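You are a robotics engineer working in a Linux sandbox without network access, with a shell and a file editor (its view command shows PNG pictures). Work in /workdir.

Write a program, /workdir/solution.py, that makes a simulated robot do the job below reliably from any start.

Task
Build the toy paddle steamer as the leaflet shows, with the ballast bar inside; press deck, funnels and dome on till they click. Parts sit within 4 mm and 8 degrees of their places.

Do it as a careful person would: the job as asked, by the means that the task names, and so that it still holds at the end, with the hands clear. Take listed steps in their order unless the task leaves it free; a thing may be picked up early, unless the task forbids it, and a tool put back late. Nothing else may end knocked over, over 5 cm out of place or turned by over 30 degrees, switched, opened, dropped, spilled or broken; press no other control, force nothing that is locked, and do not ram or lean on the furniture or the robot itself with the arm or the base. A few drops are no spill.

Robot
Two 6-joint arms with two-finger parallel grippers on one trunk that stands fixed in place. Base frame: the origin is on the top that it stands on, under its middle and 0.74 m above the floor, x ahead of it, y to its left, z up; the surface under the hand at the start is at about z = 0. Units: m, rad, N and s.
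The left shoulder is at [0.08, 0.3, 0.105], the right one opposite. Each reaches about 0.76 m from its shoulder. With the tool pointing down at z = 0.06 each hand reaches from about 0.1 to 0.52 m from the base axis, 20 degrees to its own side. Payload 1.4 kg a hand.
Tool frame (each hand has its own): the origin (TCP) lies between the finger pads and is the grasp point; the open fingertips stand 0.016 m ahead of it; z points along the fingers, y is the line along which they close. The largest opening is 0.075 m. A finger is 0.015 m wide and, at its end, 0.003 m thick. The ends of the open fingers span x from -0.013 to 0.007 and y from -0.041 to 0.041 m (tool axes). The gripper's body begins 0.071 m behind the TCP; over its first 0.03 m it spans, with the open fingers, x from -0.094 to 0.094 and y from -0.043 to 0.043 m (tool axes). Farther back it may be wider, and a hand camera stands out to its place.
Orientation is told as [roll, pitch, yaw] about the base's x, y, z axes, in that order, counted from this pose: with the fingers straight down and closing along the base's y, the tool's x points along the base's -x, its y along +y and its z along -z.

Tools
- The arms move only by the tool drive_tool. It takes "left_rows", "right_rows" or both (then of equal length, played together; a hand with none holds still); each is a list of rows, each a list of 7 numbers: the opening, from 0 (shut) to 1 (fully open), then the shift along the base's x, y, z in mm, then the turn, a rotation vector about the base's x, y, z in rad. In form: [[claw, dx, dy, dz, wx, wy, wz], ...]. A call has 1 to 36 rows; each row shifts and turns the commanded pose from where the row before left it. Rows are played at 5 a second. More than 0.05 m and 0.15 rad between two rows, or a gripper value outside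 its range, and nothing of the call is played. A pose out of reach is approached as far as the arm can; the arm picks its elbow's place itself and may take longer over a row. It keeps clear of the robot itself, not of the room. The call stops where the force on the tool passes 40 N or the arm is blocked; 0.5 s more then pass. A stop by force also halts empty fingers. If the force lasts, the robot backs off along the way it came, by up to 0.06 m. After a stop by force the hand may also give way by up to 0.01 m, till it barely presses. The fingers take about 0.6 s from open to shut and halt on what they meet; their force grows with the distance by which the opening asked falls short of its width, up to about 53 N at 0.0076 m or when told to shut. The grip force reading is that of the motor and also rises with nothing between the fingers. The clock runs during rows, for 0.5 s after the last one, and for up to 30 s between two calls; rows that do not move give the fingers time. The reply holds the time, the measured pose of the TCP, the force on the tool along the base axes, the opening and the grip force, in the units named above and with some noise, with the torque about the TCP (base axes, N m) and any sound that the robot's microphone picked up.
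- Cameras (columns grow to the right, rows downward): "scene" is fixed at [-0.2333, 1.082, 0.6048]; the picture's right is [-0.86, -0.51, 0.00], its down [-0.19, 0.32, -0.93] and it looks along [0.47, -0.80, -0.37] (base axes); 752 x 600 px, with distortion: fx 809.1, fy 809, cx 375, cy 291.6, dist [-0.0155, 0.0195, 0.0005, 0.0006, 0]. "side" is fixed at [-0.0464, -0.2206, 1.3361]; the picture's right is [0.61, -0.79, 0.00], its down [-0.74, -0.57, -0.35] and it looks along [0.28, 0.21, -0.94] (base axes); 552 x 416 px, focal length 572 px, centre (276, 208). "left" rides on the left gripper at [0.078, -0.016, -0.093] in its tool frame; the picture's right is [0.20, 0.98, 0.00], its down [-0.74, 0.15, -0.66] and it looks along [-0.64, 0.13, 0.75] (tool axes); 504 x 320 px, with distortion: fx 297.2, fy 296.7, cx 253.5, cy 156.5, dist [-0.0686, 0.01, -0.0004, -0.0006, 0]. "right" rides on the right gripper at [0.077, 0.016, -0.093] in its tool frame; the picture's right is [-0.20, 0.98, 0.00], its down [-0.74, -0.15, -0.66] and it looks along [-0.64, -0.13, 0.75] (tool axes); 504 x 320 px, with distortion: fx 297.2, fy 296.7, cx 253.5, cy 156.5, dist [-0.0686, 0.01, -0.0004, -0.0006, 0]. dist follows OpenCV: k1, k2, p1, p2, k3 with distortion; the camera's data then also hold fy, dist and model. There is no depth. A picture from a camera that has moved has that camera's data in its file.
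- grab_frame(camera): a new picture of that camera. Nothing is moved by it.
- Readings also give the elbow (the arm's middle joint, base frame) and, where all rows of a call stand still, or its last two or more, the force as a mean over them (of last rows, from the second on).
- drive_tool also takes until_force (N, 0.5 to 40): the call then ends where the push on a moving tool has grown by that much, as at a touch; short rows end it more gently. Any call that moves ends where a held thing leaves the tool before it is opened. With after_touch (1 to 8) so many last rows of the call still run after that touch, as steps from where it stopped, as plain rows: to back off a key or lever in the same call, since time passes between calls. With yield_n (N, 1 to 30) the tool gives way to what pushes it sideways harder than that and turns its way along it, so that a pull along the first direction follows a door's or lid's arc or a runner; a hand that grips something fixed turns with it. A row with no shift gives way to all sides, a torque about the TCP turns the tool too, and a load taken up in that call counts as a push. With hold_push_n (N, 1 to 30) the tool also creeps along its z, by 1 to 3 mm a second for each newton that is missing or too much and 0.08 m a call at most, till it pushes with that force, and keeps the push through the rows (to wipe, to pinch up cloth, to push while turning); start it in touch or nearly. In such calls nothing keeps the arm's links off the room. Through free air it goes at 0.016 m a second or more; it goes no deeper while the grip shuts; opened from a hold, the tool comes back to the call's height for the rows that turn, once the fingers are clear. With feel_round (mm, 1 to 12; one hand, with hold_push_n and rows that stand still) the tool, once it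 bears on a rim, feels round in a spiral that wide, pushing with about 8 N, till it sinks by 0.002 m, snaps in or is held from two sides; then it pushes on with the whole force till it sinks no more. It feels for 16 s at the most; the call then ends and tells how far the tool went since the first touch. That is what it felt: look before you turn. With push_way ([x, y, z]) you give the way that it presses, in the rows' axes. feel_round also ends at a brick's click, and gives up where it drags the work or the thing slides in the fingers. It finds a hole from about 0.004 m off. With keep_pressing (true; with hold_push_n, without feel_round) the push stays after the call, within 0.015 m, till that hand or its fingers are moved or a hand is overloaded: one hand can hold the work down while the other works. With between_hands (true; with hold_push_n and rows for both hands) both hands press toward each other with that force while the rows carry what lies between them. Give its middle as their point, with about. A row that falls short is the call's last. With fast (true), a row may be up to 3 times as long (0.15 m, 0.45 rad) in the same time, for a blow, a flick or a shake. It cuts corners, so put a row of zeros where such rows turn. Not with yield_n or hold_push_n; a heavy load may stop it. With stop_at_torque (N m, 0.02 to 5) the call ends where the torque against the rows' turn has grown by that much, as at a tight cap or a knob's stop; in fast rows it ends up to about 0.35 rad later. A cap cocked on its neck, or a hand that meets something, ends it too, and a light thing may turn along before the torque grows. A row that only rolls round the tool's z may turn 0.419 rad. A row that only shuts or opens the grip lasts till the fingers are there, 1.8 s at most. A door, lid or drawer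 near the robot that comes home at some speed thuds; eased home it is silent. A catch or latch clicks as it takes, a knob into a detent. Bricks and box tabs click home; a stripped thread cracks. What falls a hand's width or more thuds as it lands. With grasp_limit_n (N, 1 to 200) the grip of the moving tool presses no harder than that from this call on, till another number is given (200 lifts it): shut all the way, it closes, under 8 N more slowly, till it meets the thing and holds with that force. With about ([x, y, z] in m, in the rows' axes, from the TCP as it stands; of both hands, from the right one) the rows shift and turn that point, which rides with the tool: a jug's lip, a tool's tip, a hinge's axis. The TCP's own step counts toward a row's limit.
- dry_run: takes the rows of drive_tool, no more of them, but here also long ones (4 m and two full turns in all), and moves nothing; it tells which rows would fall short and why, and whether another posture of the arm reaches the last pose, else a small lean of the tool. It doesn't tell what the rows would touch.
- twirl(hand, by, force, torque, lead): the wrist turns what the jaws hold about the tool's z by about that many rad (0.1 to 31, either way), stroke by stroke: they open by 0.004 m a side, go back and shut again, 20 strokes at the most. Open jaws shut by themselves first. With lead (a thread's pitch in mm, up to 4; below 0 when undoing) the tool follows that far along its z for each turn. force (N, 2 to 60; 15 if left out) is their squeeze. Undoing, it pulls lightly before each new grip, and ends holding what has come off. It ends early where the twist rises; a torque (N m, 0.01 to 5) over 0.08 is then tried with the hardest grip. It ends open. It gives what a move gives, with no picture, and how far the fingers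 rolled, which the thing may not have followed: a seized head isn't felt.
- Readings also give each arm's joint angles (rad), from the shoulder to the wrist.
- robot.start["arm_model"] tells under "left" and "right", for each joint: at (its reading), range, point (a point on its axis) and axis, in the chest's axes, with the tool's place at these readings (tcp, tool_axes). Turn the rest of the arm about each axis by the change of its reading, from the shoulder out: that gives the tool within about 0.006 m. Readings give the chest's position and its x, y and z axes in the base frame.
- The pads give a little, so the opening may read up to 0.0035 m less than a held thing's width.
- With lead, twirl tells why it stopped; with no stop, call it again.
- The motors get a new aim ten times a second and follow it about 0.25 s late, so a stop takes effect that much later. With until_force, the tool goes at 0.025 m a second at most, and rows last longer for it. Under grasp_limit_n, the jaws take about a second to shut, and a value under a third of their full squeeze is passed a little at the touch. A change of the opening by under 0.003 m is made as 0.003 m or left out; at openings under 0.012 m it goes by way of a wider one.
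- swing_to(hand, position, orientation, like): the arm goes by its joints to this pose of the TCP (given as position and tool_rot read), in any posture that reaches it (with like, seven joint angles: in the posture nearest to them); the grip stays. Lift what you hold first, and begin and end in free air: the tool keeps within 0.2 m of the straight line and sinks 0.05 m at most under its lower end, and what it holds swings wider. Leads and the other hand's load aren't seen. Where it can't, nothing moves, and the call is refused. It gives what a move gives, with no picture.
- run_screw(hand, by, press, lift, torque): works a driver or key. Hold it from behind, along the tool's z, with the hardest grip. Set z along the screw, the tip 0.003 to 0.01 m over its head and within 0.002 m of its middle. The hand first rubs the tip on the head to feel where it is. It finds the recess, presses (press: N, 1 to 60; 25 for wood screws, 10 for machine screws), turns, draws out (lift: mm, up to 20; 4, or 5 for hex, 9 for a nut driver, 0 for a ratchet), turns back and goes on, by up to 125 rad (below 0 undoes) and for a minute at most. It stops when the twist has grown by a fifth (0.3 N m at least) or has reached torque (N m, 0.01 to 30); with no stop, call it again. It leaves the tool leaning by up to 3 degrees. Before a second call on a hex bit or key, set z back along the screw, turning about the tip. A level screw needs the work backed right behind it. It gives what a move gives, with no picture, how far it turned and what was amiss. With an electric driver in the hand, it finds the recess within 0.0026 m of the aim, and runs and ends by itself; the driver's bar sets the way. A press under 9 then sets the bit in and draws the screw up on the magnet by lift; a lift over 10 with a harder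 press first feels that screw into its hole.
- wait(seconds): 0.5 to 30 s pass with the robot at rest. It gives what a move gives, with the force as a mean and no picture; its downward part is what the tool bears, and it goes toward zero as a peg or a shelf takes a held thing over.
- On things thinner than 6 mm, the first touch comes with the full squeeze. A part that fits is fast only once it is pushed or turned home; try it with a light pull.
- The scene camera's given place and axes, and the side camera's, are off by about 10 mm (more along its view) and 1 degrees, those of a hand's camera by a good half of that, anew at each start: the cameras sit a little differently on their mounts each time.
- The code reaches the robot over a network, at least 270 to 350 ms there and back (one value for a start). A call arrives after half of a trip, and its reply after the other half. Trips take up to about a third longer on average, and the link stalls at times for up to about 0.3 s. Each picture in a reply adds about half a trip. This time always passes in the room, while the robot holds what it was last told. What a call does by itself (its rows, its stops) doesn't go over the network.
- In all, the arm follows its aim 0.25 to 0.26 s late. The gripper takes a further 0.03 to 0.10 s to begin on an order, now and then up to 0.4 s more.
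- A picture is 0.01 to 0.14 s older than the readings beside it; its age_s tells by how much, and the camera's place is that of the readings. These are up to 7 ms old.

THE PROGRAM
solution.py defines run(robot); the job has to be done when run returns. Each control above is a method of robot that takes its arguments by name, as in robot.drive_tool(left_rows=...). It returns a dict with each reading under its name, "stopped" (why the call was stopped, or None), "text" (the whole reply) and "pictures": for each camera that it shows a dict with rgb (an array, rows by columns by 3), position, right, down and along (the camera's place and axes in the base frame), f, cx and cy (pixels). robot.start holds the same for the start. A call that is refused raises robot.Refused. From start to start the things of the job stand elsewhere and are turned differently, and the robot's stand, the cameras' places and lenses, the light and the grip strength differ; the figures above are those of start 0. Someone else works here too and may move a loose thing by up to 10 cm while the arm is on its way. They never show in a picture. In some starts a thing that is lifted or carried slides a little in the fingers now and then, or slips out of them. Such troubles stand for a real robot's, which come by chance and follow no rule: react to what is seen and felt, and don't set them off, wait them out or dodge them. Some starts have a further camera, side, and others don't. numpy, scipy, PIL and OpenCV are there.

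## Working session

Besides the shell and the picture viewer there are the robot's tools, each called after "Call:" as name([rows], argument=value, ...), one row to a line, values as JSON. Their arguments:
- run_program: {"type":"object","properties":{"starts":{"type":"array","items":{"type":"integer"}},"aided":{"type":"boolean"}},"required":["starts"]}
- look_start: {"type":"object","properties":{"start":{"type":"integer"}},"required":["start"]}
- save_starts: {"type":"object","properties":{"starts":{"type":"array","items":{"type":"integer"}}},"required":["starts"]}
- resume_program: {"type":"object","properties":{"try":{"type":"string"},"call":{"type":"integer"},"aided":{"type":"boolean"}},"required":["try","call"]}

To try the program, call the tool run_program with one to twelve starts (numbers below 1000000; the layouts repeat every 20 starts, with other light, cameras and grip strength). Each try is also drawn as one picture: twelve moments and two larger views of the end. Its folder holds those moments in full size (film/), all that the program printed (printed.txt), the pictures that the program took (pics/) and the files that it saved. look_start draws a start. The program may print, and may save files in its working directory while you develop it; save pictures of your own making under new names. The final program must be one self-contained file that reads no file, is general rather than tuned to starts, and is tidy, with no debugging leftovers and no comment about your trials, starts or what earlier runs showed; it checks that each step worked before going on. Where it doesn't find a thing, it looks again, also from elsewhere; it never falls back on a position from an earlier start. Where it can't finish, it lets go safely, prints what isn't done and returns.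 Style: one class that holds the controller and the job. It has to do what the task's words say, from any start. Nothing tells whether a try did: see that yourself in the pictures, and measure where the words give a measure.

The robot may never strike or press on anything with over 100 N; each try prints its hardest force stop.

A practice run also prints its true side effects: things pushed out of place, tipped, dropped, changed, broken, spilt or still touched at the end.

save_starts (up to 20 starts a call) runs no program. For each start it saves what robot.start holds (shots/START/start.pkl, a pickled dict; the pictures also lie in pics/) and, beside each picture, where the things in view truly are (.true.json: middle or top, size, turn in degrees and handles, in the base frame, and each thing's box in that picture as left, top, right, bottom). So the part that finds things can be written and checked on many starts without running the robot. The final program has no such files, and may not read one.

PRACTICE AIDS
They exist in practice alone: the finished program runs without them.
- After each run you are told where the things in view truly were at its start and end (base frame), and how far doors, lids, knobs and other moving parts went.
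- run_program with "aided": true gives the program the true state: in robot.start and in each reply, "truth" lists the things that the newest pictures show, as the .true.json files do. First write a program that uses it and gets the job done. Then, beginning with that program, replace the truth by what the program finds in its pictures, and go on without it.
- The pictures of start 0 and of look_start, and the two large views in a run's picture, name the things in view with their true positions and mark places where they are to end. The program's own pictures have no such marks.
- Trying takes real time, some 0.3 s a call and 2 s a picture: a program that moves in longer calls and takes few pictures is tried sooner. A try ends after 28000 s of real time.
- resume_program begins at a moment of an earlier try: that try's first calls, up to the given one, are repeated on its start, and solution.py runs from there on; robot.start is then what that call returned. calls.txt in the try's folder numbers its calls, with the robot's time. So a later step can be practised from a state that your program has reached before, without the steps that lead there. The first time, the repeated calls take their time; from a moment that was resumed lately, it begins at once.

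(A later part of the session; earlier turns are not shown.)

```bash
cd /workdir; cat src/d_vision.py
```

```text
# ---------------------------------------------------------------------------------------------
# Seeing: solid models are matched to the edges and colours of a picture
# ---------------------------------------------------------------------------------------------

DIRECTIONS = 8          # edges are sorted into so many directions
FAINT = 3.0             # grey levels per pixel at which an edge counts half
UNSEEN = 0.3            # what a point scores where it is hidden or outside the picture
SWELLING = 0.4          # pixels by which an outline may seem too wide or too narrow
FEWEST_POINTS = 12      # an outline with fewer points is not matched
SCATTER = np.random.default_rng(0).normal(size=(600, 6))


def ramp(value, low, high):
    return np.clip((value - low) / (high - low), 0, 1)


def paint_maps(rgb):
    """For each paint, how well every pixel agrees with it, from 0.1 to 1."""
    exposure = -np.log(1 - np.clip(rgb, 1, 255) / 270)
    hue, colour, value = cv2.split(cv2.cvtColor(exposure, cv2.COLOR_RGB2HSV))
    light = value / np.median(value)
    colour = colour * value / (value + 0.03)
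    glare = 0.5 * ramp(value, 1.8, 2.4)

    def tint(middle, width, pale, strong):
        off = np.abs((hue - middle + 180) % 360 - 180)
        return np.maximum(ramp(off, width + 8, width) * ramp(colour, pale, strong), glare)

    maps = np.ones((BULK + 1, *value.shape), np.float32)
    maps[RED] = tint(0, 8, 0.2, 0.45)
    maps[ORANGE] = tint(19, 7, 0.4, 0.65)
    maps[YELLOW] = tint(42, 10, 0.45, 0.7)
    maps[GREEN] = tint(120, 35, 0.15, 0.35)
    maps[BLUE] = tint(230, 23, 0.22, 0.45)
    maps[WOOD] = tint(36, 9, 0.15, 0.35)
    maps[GREY] = ramp(colour, 0.55, 0.25)
    maps[WHITE] = maps[GREY] * ramp(light, 0.2, 0.45)
    maps[BLACK] = ramp(light, 0.9, 0.5)
    maps[HOLE] = ramp(light, 1.1, 0.7)
    maps[NOTHING] = 1 - 0.7 * (maps[[RED, GREEN, BLUE]].max(axis=0) - glare)
    return 0.1 + 0.9 * maps


def edge_strength(across, along):
    """From the squared slopes of the picture across and along a line: is there an edge?"""
    return across / (across + 3 * along + FAINT**2)


def colour_cast(picture):
    """The colour of grey in a picture that shows much of the work board and the fingers."""
    pixels = picture["rgb"][::4, ::4].reshape(-1, 3) + 1.0
    warmth = np.log(pixels[:, 0] / pixels[:, 2])
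    pale = (np.abs(warmth) < 0.6) & (pixels.min(axis=1) > 30) & (pixels.max(axis=1) < 250)
    low, high = np.percentile(warmth[pale], [15, 45])
    grey = pixels[pale & (warmth >= low) & (warmth <= high)].mean(axis=0)
    return grey / grey.mean()


def prepare(picture, grey):
    """A picture without lens distortion and colour cast, with its slopes, edges and paints."""
    focal = np.array([picture["f"], picture.get("fy", picture["f"])])
    middle = np.array([picture["cx"], picture["cy"]])
    lens = np.vstack([np.c_[np.diag(focal), middle], [0, 0, 1]])
    size = picture["rgb"].shape[1::-1]
    bent = cv2.initUndistortRectifyMap(lens, np.array(picture.get("dist", [0] * 5), float), None,
                                       lens, size, cv2.CV_32FC1)
    rgb = cv2.remap(np.float32(picture["rgb"] / grey), *bent, cv2.INTER_CUBIC,
                    borderMode=cv2.BORDER_REPLICATE)
    rgb = cv2.GaussianBlur(rgb, (0, 0), 0.6)
    tones = rgb @ np.float32([[0.3, 0.59, 0.11], [0.35, -0.29, -0.06], [-0.12, -0.23, 0.35]]).T
    right, down = [cv2.Scharr(tones, -1, *order, scale=1 / 32) for order in ((1, 0), (0, 1))]
    products = np.stack([(a * b).sum(axis=2) for a, b in ((right, right), (right, down), (down, down))])
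    angle = np.arange(DIRECTIONS, dtype=np.float32) * np.pi / DIRECTIONS
    across = np.tensordot(np.c_[np.cos(angle)**2, np.sin(2 * angle), np.sin(angle)**2], products, 1)
    return Record(rgb=rgb, focal=focal, middle=middle, size=np.array(size), slopes=(right, down),
                  edges=edge_strength(across, np.roll(across, DIRECTIONS // 2, axis=0)),
                  paints=paint_maps(rgb), widened={})


def project(view, points):
    return points[..., :2] / np.maximum(points[..., 2:], 0.01) * view.focal + view.middle


def rays_of(view, pixels):
    return np.c_[(pixels - view.middle) / view.focal, np.ones(len(pixels))]


def inside(view, pixels, margin=3):
    return ((pixels > margin) & (pixels < view.size - 1 - margin)).all(axis=-1)


def cells_of(view, pixels):
    """Flat indices of pixels; those outside the picture land on its border."""
    column = np.clip(pixels[..., 0] + 0.5, 0, view.size[0] - 1).astype(np.int32)
    row = np.clip(pixels[..., 1] + 0.5, 0, view.size[1] - 1).astype(np.int32)
    return row * int(view.size[0]) + column


def look_up(maps, layers, cells):
    return maps.take(cells + layers * maps[0].size)


def cast(view, scene, rays):
    """Where rays from the camera meet a list of (solid, pose): depth, paint, normal and which."""
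    depth, normal = np.full(len(rays), 9.0), np.zeros((len(rays), 3))
    paint, owner = np.full(len(rays), NOTHING), np.full(len(rays), -1)
    ways = unit(rays)
    for number, (shape, pose) in enumerate(scene):
        centres = apply(pose, shape.centres)
        near = (centres**2).sum(axis=1)[:, None] - (centres @ ways.T)**2 < shape.radii[:, None]**2
        eye, local = -pose[:3, 3] @ pose[:3, :3], rays @ pose[:3, :3]
        for index in np.flatnonzero(near.any(axis=1)):
            planes, some = shape.pieces[index].planes, np.flatnonzero(near[index])
            facing = local[some] @ planes[:, :3].T + 1e-12
            far = -(planes[:, :3] @ eye + planes[:, 3]) / facing
            entries = np.where(facing < 0, far, -9)
            entry, leave = entries.max(axis=1), np.where(facing > 0, far, 9).min(axis=1)
            hit = (entry > 0) & (entry < leave) & (entry < depth[some])
            some = some[hit]
            depth[some], paint[some], owner[some] = entry[hit], shape.pieces[index].paint, number
            normal[some] = planes[entries[hit].argmax(axis=1), :3] @ pose[:3, :3].T
    paint[(paint == STEEL) & (normal @ view.camera[2, :3] > 0.7)] = GREY
    return depth, paint, normal, owner


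def outline(view, shape, pose, others=(), step=3.0):
    """Points on the edges of a solid that the camera can see, `step` pixels apart."""
    eye = -pose[:3, 3] @ pose[:3, :3]
    facing = np.einsum("eki,ei->ek", shape.beside, eye - shape.ends[:, 0]) > 0
    ends = shape.ends[(facing[:, 0] != facing[:, 1]) | (shape.sharp & facing[:, 0])]
    lengths = norm(np.diff(project(view, apply(pose, ends)), axis=1)[:, 0]).clip(1e-9, 900)
    marks = np.r_[0, np.cumsum(lengths)]
    along = np.arange(step / 2, marks[-1], step)
    edge = np.searchsorted(marks, along) - 1
    tangents = ends[edge, 1] - ends[edge, 0]
    points = ends[edge, 0] + tangents * ((along - marks[edge]) / lengths[edge])[:, None]
    placed = apply(pose, points)
    shown = inside(view, project(view, placed)) & (placed[:, 2] > 0.03)
    points, tangents, distance = points[shown], unit(tangents[shown]), placed[shown, 2]
    pixels, normals = pixels_and_normals(view, pose, points, tangents)

    probes = np.vstack([pixels + normals * offset for offset in (0, -0.6, 0.6, -2.5, 2.5)])
    met = cast(view, [(shape, pose), *others], rays_of(view, probes))
    depth, paint, normal, owner = [found.reshape(5, len(points), *found.shape[1:]) for found in met]
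    folded = (normal[1] * normal[2]).sum(axis=1) < 0.8
    painted = (paint[1] != paint[2]) & (paint[1:3] != BULK).all(axis=0)
    hidden = (depth[0] < distance - 0.0003) | ((owner > 0) & (depth < distance - 0.003)).any(axis=0)
    stepped = np.abs(depth[1] - depth[2]) > 0.004
    keep = (painted | (folded | stepped) & (paint[1] != FINGER)) & ~hidden
    broad = paint[1:3] == paint[3:]
    mirrored = (paint[1:3] == STEEL).any(axis=0) & (paint[1:3] != GREY).all(axis=0)
    weights = np.where(painted & ~mirrored, 1, 0.4) * np.where(broad.all(axis=0), 1, 0.4)
    dark = np.isin(paint, (BLACK, HOLE)).astype(float)
    brighter = np.where(painted, dark[1] - dark[2], (normal[2] - normal[1]) @ view.camera[2, :3])
    return Record(points=points[keep], tangents=tangents[keep], pixels=pixels[keep],
                  normals=normals[keep], paints=np.where(broad, paint[1:3], BULK)[:, keep],
                  weights=weights[keep], brighter=brighter[keep].round(),
                  outward=((owner[1] == 0) * 1.0 - (owner[2] == 0))[keep])


def pixels_and_normals(view, pose, points, tangents):
    pixels = project(view, apply(pose, points))
    along = unit(project(view, apply(pose, points + tangents * 1e-4)) - pixels)
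    return pixels, along[..., ::-1] * [-1, 1]


def pixel_slopes(view, pose, line):
    """How far each outline point moves across its edge with each of the pose's six numbers."""
    placed = apply(pose, line.points)
    sideways = line.normals * view.focal / placed[:, 2:]
    away = -(sideways * placed[:, :2]).sum(axis=1) / placed[:, 2]
    slopes = np.c_[sideways, away] @ pose[:3, :3]
    return np.c_[slopes, np.cross(line.points, slopes)]


def support(view, line, pixels, normals, slack, free=None):
    """For many placings of an outline, the share of it with fitting edges and paints close by."""
    slack = 1 if slack < 2 else 3 if slack < 5 else 7
    if slack not in view.widened:
        disc = cv2.getStructuringElement(cv2.MORPH_ELLIPSE, (2 * slack + 1,) * 2)
        view.widened[slack] = np.stack([cv2.blur(cv2.dilate(np.uint8(255 * layer), disc), disc.shape)
                                        for layer in (*view.paints, *view.edges.clip(0, 1))])
    maps, cells = view.widened[slack], cells_of(view, pixels)
    direction = np.round(np.arctan2(normals[:, 1], normals[:, 0]) * DIRECTIONS / np.pi).astype(int)
    score = np.float32(255.0**-3)
    for layers in (*line.paints, len(view.paints) + direction % DIRECTIONS):
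        score = score * look_up(maps, layers, cells)
    shown = inside(view, pixels) if free is None else free.take(cells)
    return np.where(shown, score, UNSEEN) @ line.weights / line.weights.sum()


def rough_match(view, line, pose, covariance, doubt):
    """Tries many poses that the covariance allows, closing in on the best of them."""
    some = slice(None, None, len(line.points) // 120 + 1)
    few = Record(paints=line.paints[:, some], weights=line.weights[some])
    root = np.linalg.cholesky(covariance)
    best = np.zeros((1, 6))
    for scale in (1.2, 0.5, 0.2):
        tried = np.vstack([best, np.resize(best, SCATTER.shape) + scale * SCATTER])
        pixels = project(view, apply(pose @ motion(tried @ root.T), line.points[some]))
        score = 60 * support(view, few, pixels, line.normals[some], doubt * scale / 2)
        best = tried[np.argsort((tried**2).sum(axis=1) / 2 - score)[:12]]
    return pose @ motion(root @ best[0])


def edges_near(view, line, reach):
    """The strongest edges on a short line across each outline point: offsets and strengths."""
    offsets = np.arange(-reach - 1, reach + 2)
    pixels = np.float32(line.pixels[:, None] + line.normals[:, None] * offsets[:, None])
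    right, down = [cv2.remap(slope, pixels, None, cv2.INTER_CUBIC) for slope in view.slopes]
    cos, sin = line.normals.T[:, :, None, None]
    rise = cos * right + sin * down
    across, along = norm(rise), norm(cos * down - sin * right)
    before, here, after = across[:, :-2], across[:, 1:-1], across[:, 2:]
    strength = edge_strength(here**2, along[:, 1:-1]**2) * ((here > before) & (here >= after))
    strength[rise[:, 1:-1, 0] * line.brighter[:, None] < 0] *= 0.15
    places = offsets[1:-1] + ((before - after) / np.minimum(before - 2 * here + after, -1e-6) / 2).clip(-1, 1)
    for paints, side in zip(line.paints, (-2, 2)):
        beside = line.pixels[:, None] + line.normals[:, None] * (places[..., None] + side)
        strength = strength * look_up(view.paints, paints[:, None], cells_of(view, beside))
    strength = strength * np.sqrt(here / ((here * strength).max(axis=1, keepdims=True) + 1e-6)).clip(0, 1)
    best = np.argsort(-strength, axis=1)[:, :3]
    return np.take_along_axis(places, best, 1), np.take_along_axis(strength, best, 1)


def fine_match(view, line, pose, offset, stiffness, width, tries):
    """Pulls an outline onto the edges within about `width` pixels, from several starts at once.

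    `offset` is how far the pose already is from the expected one, `stiffness` what draws it back.
    Shading makes a thing look a little fatter or thinner; that is a seventh unknown.
    """
    places, strengths = edges_near(view, line, int(3 * width))
    slopes = np.c_[pixel_slopes(view, pose, line), line.outward]
    offset, stiffness = np.r_[offset, 0], block_diag(stiffness, SWELLING**-2)
    loose = inverse(stiffness + 2 * slopes.T @ slopes / len(slopes) / width**2)
    steps = SCATTER[:tries, :6] @ np.linalg.cholesky(loose).T[:6]
    steps[0] = 0
    for blur in np.geomspace(0.8 * width, max(0.3 * width, 0.8), 7):
        misses = places - (steps @ slopes.T)[..., None]
        shares = strengths * np.exp(-0.5 * (misses / blur)**2)
        found = shares.sum(axis=2)
        trust = 0.5 / blur * line.weights / (found + 0.15)
        information = (slopes.T * (trust * found)[:, None]) @ slopes
        pull = (trust * (shares * misses).sum(axis=2)) @ slopes - (offset + steps) @ stiffness
        steps = steps + np.linalg.solve(information + stiffness, pull[..., None])[..., 0]
    length = line.weights.sum()
    share = (strengths * np.exp(-0.5 * misses**2)).sum(axis=2).clip(0, 0.7) @ line.weights / (0.7 * length)
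    surprise = ((offset + steps) @ stiffness * (offset + steps)).sum(axis=1)
    best = np.argmax(share - surprise / 200)
    told, mixed = information[best, :6, :6], information[best, 6, :6]
    told = told - np.outer(mixed, mixed) / (information[best, 6, 6] + stiffness[6, 6])
    return Record(pose=pose @ motion(steps[best, :6]), information=told, surprise=surprise[best],
                  length=length, share=share[best])


def match(view, shape, pose, covariance, others):
    """Fits a solid to a picture, from an expected pose in the camera's frame and its covariance.

    Gives the pose, what the picture tells about it (an information matrix), how far it is from
    the expected one, the length of the outline and the share of it that was found; or None if
    too little of the solid is in sight.
    """
    line = outline(view, shape, pose, others)
    if len(line.points) < FEWEST_POINTS:
        return None
    slopes = pixel_slopes(view, pose, line)
    doubt = np.sqrt(((slopes @ covariance) * slopes).sum(axis=1).mean())
    fit = Record(pose=rough_match(view, line, pose, covariance, doubt) if doubt > 2.5 else pose)
    for width, tries in [(5.0, 24)] * int(doubt > 5) + [(2.6, 24), (1.4, 1)]:
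        if fit.pose is not pose:
            line = outline(view, shape, fit.pose, others)
        if len(line.points) < FEWEST_POINTS:
            return None
        offset = vector_of(inverse(pose) @ fit.pose)
        fit = fine_match(view, line, fit.pose, offset, inverse(covariance), width, tries)
    return fit


def free_pixels(view, scene):
    """A mask of the pixels that none of the solids covers, without the picture's border."""
    covered = np.zeros(view.size[::-1], np.uint8)
    for shape, pose in scene:
        for part in shape.pieces:
            pixels = project(view, apply(pose, part.corners)).round().astype(np.int32)
            cv2.fillConvexPoly(covered, cv2.convexHull(pixels), 1)
    return cv2.dilate(covered, np.ones((5, 5)), borderValue=1) == 0


def sketch(view, shape, pose):
    """A coarse outline of a solid as seen from about that side, with dots of paint inside it."""
    side = tuple(np.round(5 * unit(-pose[:3, 3] @ pose[:3, :3] - shape.centre)).astype(int))
    key = side, np.argmax(np.abs((view.camera @ pose)[2, :3]))
    if key not in shape.sketches:
        facing = (shift([0, 0, shape.radius * view.focal[0] / 50])
                  @ swing(unit(np.array(side)), DOWN) @ shift(-shape.centre))
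        view = Record(**{**vars(view), "camera": view.camera @ pose @ inverse(facing)})
        step = len(outline(view, shape, facing).points) / 20
        line = shape.sketches[key] = outline(view, shape, facing, step=step)
        rays = rays_of(view, view.middle + 35 * SCATTER[:, :2])
        depth, paint = cast(view, [(shape, facing)], rays)[:2]
        some = np.flatnonzero(paint != NOTHING)[:24]
        line.dots, line.dot_paints = apply(inverse(facing), rays[some] * depth[some, None]), paint[some]
    return shape.sketches[key]


def resting(shape, rest):
    """The pose of a solid that lies that way on the plane z = 0, over the origin."""
    centre = point_of(rest, shape.centre)
    return shift([-centre[0], -centre[1], -apply(rest, shape.corners)[:, 2].min()]) @ rest


def headings(thing, rest, count):
    """Turns about the vertical, a full circle in `count` steps, but only those that differ."""
    same = np.sum((rest @ thing.twins @ rest.T)[:, 2, 2] > 0.999)
    return turn(Z, np.arange(max(count // same, 1)) * 2 * np.pi / count)


def seed_pixels(view, paint, size, free):
    """Pixels where a thing of that paint and radius may be: with edges both ways around them."""
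    around = np.ones((2 * int(size) + 5,) * 2, np.uint8)
    edged = np.stack([cv2.dilate(np.uint8(free & (layer > 0.75)), around) for layer in view.edges])
    cornered = (edged & np.roll(edged, DIRECTIONS // 2, axis=0)).any(axis=0)
    painted = cv2.blur(np.where(free, view.paints[paint], 0.3), (int(size * 0.4) + 1,) * 2) > 0.5
    painted = cv2.dilate(np.uint8(painted), np.ones((int(size) + 3,) * 2, np.uint8))
    stride = int(np.clip(0.07 * size + 1.5, 2, 6))
    return np.argwhere((painted & cornered)[::stride, ::stride])[:, ::-1] * stride


def guesses(view, thing, rests, free, allowed):
    """Slides a thing's outline over a picture, in every heading; gives (score, pose) pairs.

    `free` masks the pixels that no known thing covers; `allowed` tells of places on the board's
    level whether the thing may be there.
    """
    shape, eye, to_camera = thing.shape, view.camera[:3, 3], inverse(view.camera)
    size = shape.radius * view.focal[0] / max(eye[2], 0.12)
    seeds = seed_pixels(view, shape.pieces[0].paint, size, free)
    rays = rays_of(view, seeds) @ view.camera[:3, :3].T
    seeds, rays = seeds[rays[:, 2] < -0.3], rays[rays[:, 2] < -0.3]
    found = []
    for rest in rests:
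        lying = headings(thing, rest, 36) @ lifted(resting(shape, rest), BOARD_TOP)
        height = point_of(lying[0], shape.centre)[2]
        places = (eye + rays * (height - eye[2]) / rays[:, 2:]) * [1, 1, 0]
        tiles = np.where(allowed(places), (seeds // 80) @ [1, 100], -1)
        for tile in np.unique(tiles[tiles >= 0]):
            some = np.flatnonzero(tiles == tile)
            middle = some[np.argmin(norm(seeds[some] - seeds[some].mean(axis=0)))]
            steps = np.float32(seeds[some] - seeds[middle])[:, None]
            for pose in lying:
                seen = to_camera @ shift(places[middle]) @ pose
                line = sketch(view, shape, seen)
                dots = cells_of(view, np.float32(project(view, apply(seen, line.dots))) + steps)
                filled = np.where(free.take(dots), look_up(view.paints, line.dot_paints, dots), 0.5).mean(axis=1)
                fair = np.flatnonzero(filled > 0.52)
                if len(fair):
                    pixels, normals = pixels_and_normals(view, seen, line.points, line.tangents)
                    pixels = np.float32(pixels) + steps[fair]
                    scores = filled[fair] * support(view, line, pixels, normals, 0.07 * size, free)
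                    found.append((scores.max(), shift(places[some[fair[scores.argmax()]]]) @ pose))
    return found


def gap(thing, one, other):
    """How far a thing's corners are apart in two poses, at most, with its best twin."""
    corners = thing.shape.corners[::len(thing.shape.corners) // 24 + 1]
    return norm(apply(one @ thing.twins, corners) - apply(other, corners)).max(axis=1).min()


def merit(fit):
    """The share of the outline that was found, less a fine for being far from the expected."""
    return fit.share - max(fit.surprise - 12, 0) / 80


def learned(shared, doubt, fit):
    """By how much a match shrinks a covariance that has `shared` in common with the pose."""
    less = shared @ np.linalg.solve(np.eye(6) + fit.information @ doubt, fit.information) @ shared.T
    return (less + less.T) / 2


def leeway(thing, pose, deviations, axes=None):
    """A covariance for a thing's pose, from deviations about its centre in the given axes."""
    frame = shift(thing.shape.centre)
    frame[:3, :3] = pose[:3, :3].T if axes is None else pose[:3, :3].T @ axes[:3, :3]
    covariance = spread(frame, deviations)
    if is_round(thing):
        covariance[5] = covariance[:, 5] = 0
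    return covariance + 1e-10 * np.eye(6)


def is_round(thing):
    return len(thing.twins) >= len(ROUND)
```

```bash
cd /workdir; cat src/e_filter.py src/f_find.py
```

```text
# ---------------------------------------------------------------------------------------------
# The controller and the job
# ---------------------------------------------------------------------------------------------

# Standard deviations in m and rad, for the six numbers of a pose or for the six joints.
JOINT_OFFSET = np.array([15, 15, 20, 70, 30, 40]) * 0.001
JOINT_PLAY = np.array([3, 1.5, 1.5, 3, 3, 3]) * 0.001
BACKLASH = np.array([2.2, 0.8, 0.5, 1, 0.7, 0.5]) * 0.001
FOOT_OFFSET = np.array([40, 15, 15, 10, 18, 1]) * 0.001
CAMERA_OFFSET = np.array([3.5, 3.5, 10, 9, 9, 9]) * 0.001
MODEL_ERROR = np.array([0.15, 0.15, 0.15, 1.5, 1.5, 1.5]) * 0.001
FINGER_ERROR = np.array([0.25, 0.15, 0.25, 6, 6, 6]) * 0.001
VIEW_ERROR = np.array([2.5, 2.5, 1.5, 6, 6, 6]) * 0.001
LYING_FLAT = np.array([4, 4, 0.2, 3, 3, 120]) * 0.001
LYING_ANYHOW = np.array([4, 4, 4, 220, 220, 120]) * 0.001
NUDGED = np.array([7, 7, 0.1, 1, 1, 100]) * 0.001
FIRST_VIEW_ERROR = np.array([12, 12, 15, 60, 60, 10]) * 0.001
IN_HAND = np.array([0.8, 0.3, 0.8, 12, 25, 12]) * 0.001
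SLID = np.array([4, 0.1, 4, 20, 200, 20]) * 0.001
TOUCHED = np.array([0.4, 0.4, 0, 0, 0, 3]) * 0.001
RELEASED = np.array([1.5, 1.5, 2, 40, 40, 40]) * 0.001

GRIP_FORCE = 30         # N
JAW_PLAY = 0.01         # by how much the open fingers are wider than the part
STOP_COST = 4.0         # what the planner charges for putting a part down on the way
HOVER = 0.006           # how far above its place a part is lined up
IN_SIGHT = 0.52         # share of its outline that has to be found for a thing to be recognised
STILL_THERE = 0.42      # the same for a thing that is just where it is expected
MOST_TAPS = 16          # how often a part is tapped on its place before it is gripped anew
MOST_TRIES = 12         # how often work on one part is taken up before the job is given up


class SteamerBuilder:
    """Keeps track of the arms and the parts, moves the arms and builds the steamer."""

    def __init__(self, robot):
        self.robot = robot
        self.state, self.covariance = np.zeros(0), np.zeros((0, 0))
        self.arms = [self.new_arm(hand) for hand in SIDES]
        self.board = item("work board", solid((GREY, box(*BOARD_HALF / MM, (0, BOARD_TOP / MM)))))
        self.hull = item("hull", hull_solid())
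        self.parts = leaflet_steps()
        self.things = [self.hull, *self.parts, self.board]
        named = {thing.name: thing for thing in self.things}
        for thing in self.things:
            thing.carrier = named.get(thing.carrier)
            thing.slot, thing.parent, thing.local = self.new_slot(np.zeros((6, 6))), None, None
        self.fixtures, self.keep_out = [], thinned(trunk_solid().points, 0.008)
        self.at_work = self.parts[0]
        self.read(robot.start)
        for arm in self.arms:       # an arm's errors turn its tool, but hardly shift it
            slopes = self.between(None, arm)[1][:3]
            shared = self.covariance @ slopes.T
            self.covariance -= shared @ np.linalg.solve(slopes @ shared + 0.004**2 * np.eye(3), shared.T)

    # -----------------------------------------------------------------------------------------
    # What is known: a tree of frames, each with six numbers in one Kalman filter
    # -----------------------------------------------------------------------------------------

    def new_slot(self, covariance):
        self.state = np.r_[self.state, np.zeros(6)]
        self.covariance = block_diag(self.covariance, covariance)
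        return slice(len(self.state) - 6, len(self.state))

    def new_arm(self, hand):
        def frame(parent, local, covariance):
            return Record(parent=parent, local=local, slot=self.new_slot(covariance))

        side, tool = SIDES[hand], read_tool(self.robot.start, hand)
        arm = frame(None, np.eye(4), spread(shift([0.06, 0.3 * side, 0.105]), FOOT_OFFSET))
        arm.hand, arm.side, arm.command, arm.claw = hand, side, backward(side, tool), 1.0
        arm.offset, arm.play, arm.backlash = [self.new_slot(np.diag(deviations**2))
                                              for deviations in (JOINT_OFFSET, JOINT_PLAY, BACKLASH)]
        mount = inverse(tool) @ read_camera(self.robot.start["pictures"][hand])
        arm.camera = frame(arm, mount, np.diag(CAMERA_OFFSET**2))
        arm.fingers = frame(arm, np.eye(4), np.diag(FINGER_ERROR**2))
        arm.looked_from, arm.grey = arm.command, np.ones(3)
        arm.lag, arm.in_step = np.array([FRICTION - SAG, FRICTION + SAG]), True
        arm.load, arm.way_out, arm.mishaps = None, None, 0
        return arm

    def read(self, reply):
        for arm in self.arms:
            arm.q = backward(arm.side, read_tool(reply, arm.hand))
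            arm.opening, arm.force = reply[arm.hand + "_width"], np.array(reply[arm.hand + "_force"])
        for sound in re.findall("snap|click|pop", str(reply.get("heard"))):
            self.at_work.clicked = self.at_work.clicks and sound != "pop"

    def joint_errors(self, arm, state):
        """How far the joints truly are from their readings."""
        pulled = np.clip((arm.command - arm.q) / FRICTION, -1, 1)
        return (state[..., arm.offset] + state[..., arm.play]
                - pulled * (BACKLASH + state[..., arm.backlash]))

    def pose_of(self, frame, state=None):
        """The true pose of a thing, a camera or an arm's tool, as well as it is known."""
        if frame is None:
            return np.eye(4)
        state = self.state if state is None else state
        pose = self.pose_of(frame.parent, state) @ frame.local @ motion(state[..., frame.slot])
        if hasattr(frame, "hand"):
            pose = pose @ forward(frame.side, frame.q + self.joint_errors(frame, state))
        return pose

    def relative(self, one, other, state=None):
        return inverse(self.pose_of(one, state)) @ self.pose_of(other, state)

    def between(self, one, other):
        """The pose of one frame in another, and how it changes with the filter's state."""
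        count = len(self.state)
        states = self.state + 1e-5 * np.eye(count + 1, count, -1)
        poses = self.relative(one, other, states)
        return poses[0], vector_of(inverse(poses[0]) @ poses[1:]).T / 1e-5

    def put(self, thing, parent, pose, deviations, axes=None):
        """Starts afresh with a thing: it is at about this pose, and goes with that parent."""
        thing.parent, thing.local = parent, inverse(self.pose_of(parent)) @ pose
        self.state[thing.slot] = self.covariance[thing.slot] = self.covariance[:, thing.slot] = 0
        self.unsettle(thing, deviations, axes)

    def unsettle(self, thing, deviations, axes=None):
        """Allows for a thing having moved by about so much."""
        self.covariance[thing.slot, thing.slot] += leeway(thing, self.pose_of(thing), deviations, axes)

    def settle(self, part):
        """Takes into account that a part in its seat lies level and at the seat's height."""
        up = np.outer(part.seat[2, :3], part.seat[2, :3])
        seated = Record(information=block_diag(up / 0.0004**2, (np.eye(3) - up) / 0.005**2))
        shared = self.covariance[:, part.slot]
        self.covariance = self.covariance - learned(shared, shared[part.slot], seated)
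        self.state -= self.covariance[:, part.slot] @ seated.information @ self.state[part.slot]

    def known(self):
        return [thing for thing in self.things if thing.local is not None]

    def solids(self, without=None):
        """The shapes and poses of all that is known to stand on the board or the table."""
        left_out = [self.board.name, *getattr(without, "members", [])]
        return ([(thing.shape, self.pose_of(thing)) for thing in self.known() if thing.name not in left_out]
                + [(shape, self.pose_of(self.board) @ pose) for shape, pose in self.fixtures])

    def scene(self, view, without=None):
        """The solids in a view with their poses in the camera's frame."""
        solids = [(shape, inverse(view.camera) @ pose) for shape, pose in self.solids(without)]
        return solids if without is view.arm.fingers else solids + [view.fingers]

    def track(self, view, thing, moved=None, axes=None):
        """Matches a thing in the newest view and learns from it; tells whether it is there.

        Gives None if too little of it can be seen.  If it is not where it should be, it is
        looked for as far off as `moved` allows.
        """
        camera = view.arm.camera
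        expected, slopes = self.between(camera, thing)
        others, noise = self.scene(view, thing), np.diag(MODEL_ERROR**2)
        doubt = slopes @ self.covariance @ slopes.T + noise
        fit = match(view, thing.shape, expected, doubt, others)
        if fit is None:
            return None
        if moved is not None and merit(fit) < 0.7:
            wider = doubt + leeway(thing, self.pose_of(thing), moved, axes)
            other = match(view, thing.shape, expected, wider, others)
            if other and merit(other) > max(merit(fit) + 0.1, IN_SIGHT):
                self.unsettle(thing, moved, axes)
                fit = other
        thing.fit = fit
        if merit(fit) < STILL_THERE:
            return False
        before = self.state.copy()
        for _ in range(2):
            expected, slopes = self.between(camera, thing)
            shared = self.covariance @ slopes.T
            doubt = slopes @ shared + noise
            change = vector_of(inverse(expected) @ fit.pose) + slopes @ (self.state - before)
            self.state = before + shared @ np.linalg.solve(doubt, change)
        self.covariance -= learned(shared, doubt, fit)
        view.camera = self.pose_of(camera)
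        return True

    def new_view(self, arm, picture):
        """Makes a picture ready for matching; the joints' play has changed on the way here."""
        kept = 0.95 * np.exp(-norm(arm.q - arm.looked_from) / 0.6)
        arm.looked_from = arm.q
        self.state[arm.play] *= kept
        self.covariance[arm.play] *= kept
        self.covariance[:, arm.play] *= kept
        sway = backward(arm.side, shift(0.12 * self.state[arm.slot][:3]) @ forward(arm.side, arm.q)) - arm.q
        self.covariance[arm.play, arm.play] += (1 - kept**2) * (np.diag(JOINT_PLAY**2) + np.outer(sway, sway))
        arm.fingers.shape = finger_solid(round(arm.opening, 4))
        view = prepare(picture, arm.grey)
        view.arm, view.camera = arm, self.pose_of(arm.camera)
        view.error = VIEW_ERROR * max(view.camera[2, 3], 0.15) / 0.25
        view.fingers = arm.fingers.shape, inverse(view.camera) @ self.pose_of(arm)
        return view

    # -----------------------------------------------------------------------------------------
    # Finding things
    # -----------------------------------------------------------------------------------------

    def on_board(self, points):
        """How far points are inside the work board's rim; below zero they are beside it."""
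        if self.board.local is None:
            return np.ones(points.shape[:-1])
        board = self.pose_of(self.board)
        return (BOARD_HALF - np.abs((points - board[:3, 3]) @ board[:3, :2])).min(axis=-1)

    def way_to_lie(self, thing, pose, eye):
        """For a guess made at the board's height: flat on it, flat on the table, or aslant."""
        rim = self.on_board(apply(pose, thing.shape.corners))
        if not thing.stand and rim.min() > 0.004:
            return pose, LYING_FLAT
        if not thing.stand and rim.max() < -0.01:
            ray = point_of(pose, thing.shape.centre) - eye
            return shift(-ray / ray[2] * BOARD_TOP) @ pose, LYING_FLAT
        return pose, LYING_ANYHOW

    def weigh(self, thing, pose, deviations, views):
        """Follows a guess through several views and adds up what speaks for it."""
        covariance = leeway(thing, pose, deviations)
        length = found = 0
        for view in views:
            expected = inverse(view.camera) @ pose
            doubt = covariance + leeway(thing, pose, view.error)
            fit = match(view, thing.shape, expected, doubt, self.scene(view, thing))
            if fit:
                length, found = length + fit.length, found + fit.length * merit(fit)
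            if found <= 0.8 * IN_SIGHT * length:
                break
            if fit and merit(fit) > IN_SIGHT:
                change = vector_of(inverse(expected) @ fit.pose)
                pose = pose @ motion(covariance @ np.linalg.solve(doubt, change))
                covariance = covariance - learned(covariance, doubt, fit)
        return Record(pose=pose, deviations=deviations, share=found / (length + 4),
                      evidence=found - IN_SIGHT * length)

    def recognise(self, thing, views, rests, allowed):
        """The poses at which the views may show a thing, the likeliest first."""
        tried = []
        for view in views:
            free = free_pixels(view, self.scene(view, thing))
            tried += [(*guess, view) for guess in guesses(view, thing, rests, free, allowed)]
        tried.sort(key=lambda guess: -guess[0])
        taken, results = [], []
        for score, pose, view in tried:
            most, weakest = (8, 0.7) if any(result.share > 0.68 for result in results) else (30, 0.5)
            if len(taken) >= most or score < max(0.2, weakest * tried[0][0]):
                break
            if all(gap(thing, pose, other) > 0.5 * thing.shape.radius for other in taken):
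                taken.append(pose)
                in_turn = [view] + [other for other in views if other is not view]
                way = self.way_to_lie(thing, pose, view.camera[:3, 3])
                results.append(self.weigh(thing, *way, in_turn))
        return sorted(results, key=lambda result: -result.evidence)

    def mosaic(self, views, points, measure):
        """The mean of a map of the views at points in space; zero where none shows them."""
        total, count = np.zeros((2, *points.shape[:-1]))
        for view in views:
            cells = cells_of(view, project(view, apply(inverse(view.camera), points)))
            shown = free_pixels(view, self.scene(view)).take(cells)
            total, count = total + shown * measure(view).take(cells), count + shown
        return total / np.maximum(count, 1)

    def find_furniture(self, views):
        """Finds the grey work board, and the leaflet that leans back from its far edge."""
        cell = 0.004
        floor = np.moveaxis(np.mgrid[0.1:0.7:cell, -0.7:0.7:cell, BOARD_TOP:1][..., 0], 0, -1)
        grey = self.mosaic(views, floor, lambda view: (view.paints[WOOD] < 0.4) - 0.5)
        votes = cv2.blur(grey, tuple((2 * BOARD_HALF[::-1] / cell).astype(int)),
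                         borderType=cv2.BORDER_CONSTANT)
        board = shift(floor.reshape(-1, 3)[votes.argmax()] * [1, 1, 0])
        self.put(self.board, None, board, np.array([5, 5, 0.1, 0.3, 0.3, 15]) * 0.001)

        leaning = shift([BOARD_HALF[0] + 0.003, 0, 0]) @ turn(Y, 0.47)
        sheet = np.moveaxis(np.mgrid[0:1, -0.6:0.6:cell, 0.03:0.15:cell][:, 0], 0, -1)
        printed = self.mosaic(views, apply(board @ leaning, sheet), lambda view: cv2.dilate(
            np.float32(view.edges.max(axis=0) > 0.8), np.ones((15, 15))) - 0.55)
        votes = np.convolve(printed.mean(axis=1), np.ones(int(0.42 / cell)), "same")
        self.leaflet = shift([0, sheet[votes.argmax(), 0, 1], 0]) @ leaning
        self.fixtures.append((solid((WHITE, box((0, 4), 215, (0, 305)))), self.leaflet))

    def within_reach(self, places):
        """Tells of places on the table whether they are in front of the robot and the leaflet."""
        free = (np.abs(places[:, 0] - 0.36) < 0.28) & (np.abs(places[:, 1]) < 0.6)
        if self.board.local is not None:
            foot = (self.pose_of(self.board) @ self.leaflet)[:3, 3]
            free &= (places[:, 0] < foot[0]) | (np.abs(places[:, 1] - foot[1]) > 0.21)
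        return free

    def fence_off(self):
        """Keeps the hands off the ends of the table beyond the kit, where other things lie."""
        points = np.vstack([apply(self.pose_of(thing), thing.shape.corners) for thing in self.known()])
        right, left = points[:, 1].min() / MM - 65, points[:, 1].max() / MM + 65
        fences = solid((BLACK, box((0, 650), (left, left + 100), (0, 110))),
                       (BLACK, box((0, 650), (right - 100, right), (0, 110))))
        self.keep_out = thinned(np.vstack([trunk_solid().points, fences.points]), 0.008)

    # -----------------------------------------------------------------------------------------
    # Looking
    # -----------------------------------------------------------------------------------------

    def centre_of(self, thing):
        return point_of(self.pose_of(thing), thing.shape.centre)

    def aboard(self, thing):
        return thing is self.hull or (thing.local is not None and thing.parent is thing.carrier is not None)

    def free_arms(self):
        return [arm for arm in self.arms if not arm.load]

    def look(self, arm, skip=None):
        """Takes a picture with a hand's camera and matches the load, the boat and what lies near."""
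        picture = self.robot.grab_frame(camera=arm.hand)["pictures"][arm.hand]
        arm.q = backward(arm.side, read_camera(picture) @ inverse(arm.camera.local))
        view, tool = self.new_view(arm, picture), self.pose_of(arm)
        for thing in self.things:
            thing.seen = None
        if arm.load:
            self.put(arm.load, arm, tool @ arm.hold, IN_HAND, tool)
            arm.load.seen = self.track(view, arm.load, SLID, tool)
            hold = self.relative(arm, arm.load)
            if arm.load.seen and (arm.load.fit.surprise > 8 or gap(arm.load, arm.hold, hold) > 0.003):
                arm.hold = hold
        for thing in self.known():
            near = norm(self.centre_of(thing) - tool[:3, 3]) < 0.13 + thing.shape.radius
            loose = thing.parent is None and thing is not self.board
            if thing is not skip and (self.aboard(thing) or loose and near):
                thing.seen = self.track(view, thing, NUDGED if loose else None)
        return view

    def survey(self):
        """Looks over the whole table with the cameras of the free hands."""
        views = []
        for arm in self.free_arms():
            for q in LOOKOUTS:
                self.travel(arm, q, 0.002)
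                views.append(self.look(arm))
            self.travel(arm, PARKED)
        return views

    def viewpoint(self, thing, arms, earlier):
        """The arm and posture for a clear view of a thing, from another side than earlier views."""
        target, radius = self.centre_of(thing), thing.shape.radius
        surroundings = self.surroundings()
        outward, lean, roll = np.mgrid[-0.4:1:0.2, -0.3:0.4:0.3, -1.9:2:0.38].reshape(3, -1)
        options = []
        for arm in arms:
            heading = np.arctan2(target[1] - 0.3 * arm.side, target[0] - 0.06)
            aim = point_of(arm.camera.local, (0.16 + radius) * unit(np.array([0, -0.15, 1])))
            tools = (shift(target) @ turn(Z, heading) @ turn(Y, -outward) @ turn(X, lean)
                     @ turn(Z, roll) @ FINGERS_DOWN @ shift(-aim))
            q = self.readings_for(arm, tools)
            sight = unit(point_of(tools, arm.camera.local[:3, 3]) - target)
            line = target + sight[:, None] * (radius + np.linspace(0.012, 0.15, 15))[:, None]
            cost = (3 * np.abs(np.arcsin(sight[:, 2]) - 0.9) + 0.15 * norm(q - arm.q)
                    + 100 * np.maximum(0.05 - joint_room(q), 0)
                    + 20 * ramp(self.clearance(arm, tools, surroundings), 0.025, 0.005)
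                    + 2 * ramp(surroundings.query(line, eps=0.1)[0].min(axis=1), 0.012, 0.002))
            for view in earlier:
                cost += 4 * ramp(sight @ unit(view.camera[:3, 3] - target), 0.6, 1)
            options.append((cost.min(), arm, self.posture_for(arm, tools[cost.argmin()])))
        return min(options, key=lambda option: option[0])[1:]

    def view_from_side(self, thing, arms, views, skip=None):
        """Adds a close view of a thing, from a new side, to the views."""
        arm, q = self.viewpoint(thing, arms, views)
        self.travel(arm, q, FULL_OPENING)
        views.append(self.look(arm, skip))

    def examine(self, part, pose):
        """Has a close look at where a part seems to be; tells whether it is there."""
        self.put(part, None, pose, LYING_ANYHOW)
        centre = self.centre_of(part)
        views = []
        self.view_from_side(part, self.arms, views, skip=part)
        self.view_from_side(part, [views[0].arm], views, skip=part)
        results = self.recognise(part, views, part.rests, lambda places: norm((places - centre)[:, :2]) < 0.03)
        results.append(self.weigh(part, pose, LYING_ANYHOW, views))
        best = max(results, key=lambda result: result.evidence * (1.1 if result.deviations is LYING_FLAT else 1))
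        self.put(part, None, best.pose, best.deviations)
        colourless = part.shape.pieces[0].paint == STEEL
        if best.share > IN_SIGHT + 0.12 * colourless and self.track(views[-1], part):
            return True
        part.local = None
        return False

    def locate(self, part):
        """Makes sure of where a part lies; searches the table if it is not where it was."""
        if part.local is not None and self.examine(part, self.pose_of(part)):
            return
        guessed = self.recognise(part, self.survey(), part.rests, self.within_reach)
        if not any(self.examine(part, guess.pose) for guess in guessed[:4]):
            raise RuntimeError(f"the {part.name} is nowhere to be seen")

    def find_boat(self, views):
        """Looks for the hull, with all that is on it, anywhere on the board; tells whether it is there."""
        aboard = [part for part in self.parts if self.aboard(part)]
        placed = [(self.hull, np.eye(4))] + [(part, self.relative(self.hull, part)) for part in aboard]
        boat = item("boat", solid(*[(piece.paint, apply(pose, piece.corners) / MM)
                                    for thing, pose in placed for piece in thing.shape.pieces]))
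        boat.members = [thing.name for thing, _ in placed]
        found = self.recognise(boat, views, boat.rests, self.within_reach)
        if not found or found[0].share < STILL_THERE:
            return False
        pose = found[0].pose
        pose = shift([*pose[:2, 3], BOARD_TOP]) @ turn(Z, np.arctan2(pose[1, 0], pose[0, 0]))
        self.put(self.hull, None, pose, LYING_FLAT * [5, 5, 0.5, 0.1, 0.1, 1])
        return True

    def find_parts(self, views):
        """Notes where the views show the loose parts, the brightly painted ones first."""
        for part in sorted(self.parts, key=lambda part: part.shape.pieces[0].paint):
            if part.parent is None:
                for guess in self.recognise(part, views, part.rests[:part.usual], self.within_reach)[:1]:
                    self.put(part, None, guess.pose, guess.deviations)

    def first_views(self, lookouts):
        """Pictures from high up, taken while nothing is known about the table."""
        views = []
        for arm in self.arms:
            self.follow(arm, [LOOKOUTS[2]])
            arm.grey = colour_cast(self.robot.grab_frame(camera=arm.hand)["pictures"][arm.hand])
            for q in lookouts:
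                self.follow(arm, [q])
                views.append(self.look(arm))
                views[-1].error = FIRST_VIEW_ERROR
            self.follow(arm, [PARKED])
        return views

    def get_bearings(self):
        """Finds the hull, which both arms take their bearings from, and then all other things."""
        for arm in self.arms:
            self.track(self.new_view(arm, self.robot.start["pictures"][arm.hand]), arm.fingers)
        for arm in self.arms:
            arm.claw = 0.002 / FULL_OPENING
            self.follow(arm, [PARKED])
        if not any(self.find_boat(self.first_views(LOOKOUTS[some])) for some in ([2, 1], [0, 3, 4])):
            raise RuntimeError("the hull is nowhere to be seen")
        for arm in self.arms:
            self.travel(arm, LOOKOUTS[2])
            views = [self.look(arm)]
            for _ in range(2):
                self.view_from_side(self.hull, [arm], views)
        views = self.survey()
        self.find_furniture(views)
        self.find_parts(views)
        self.fence_off()
```

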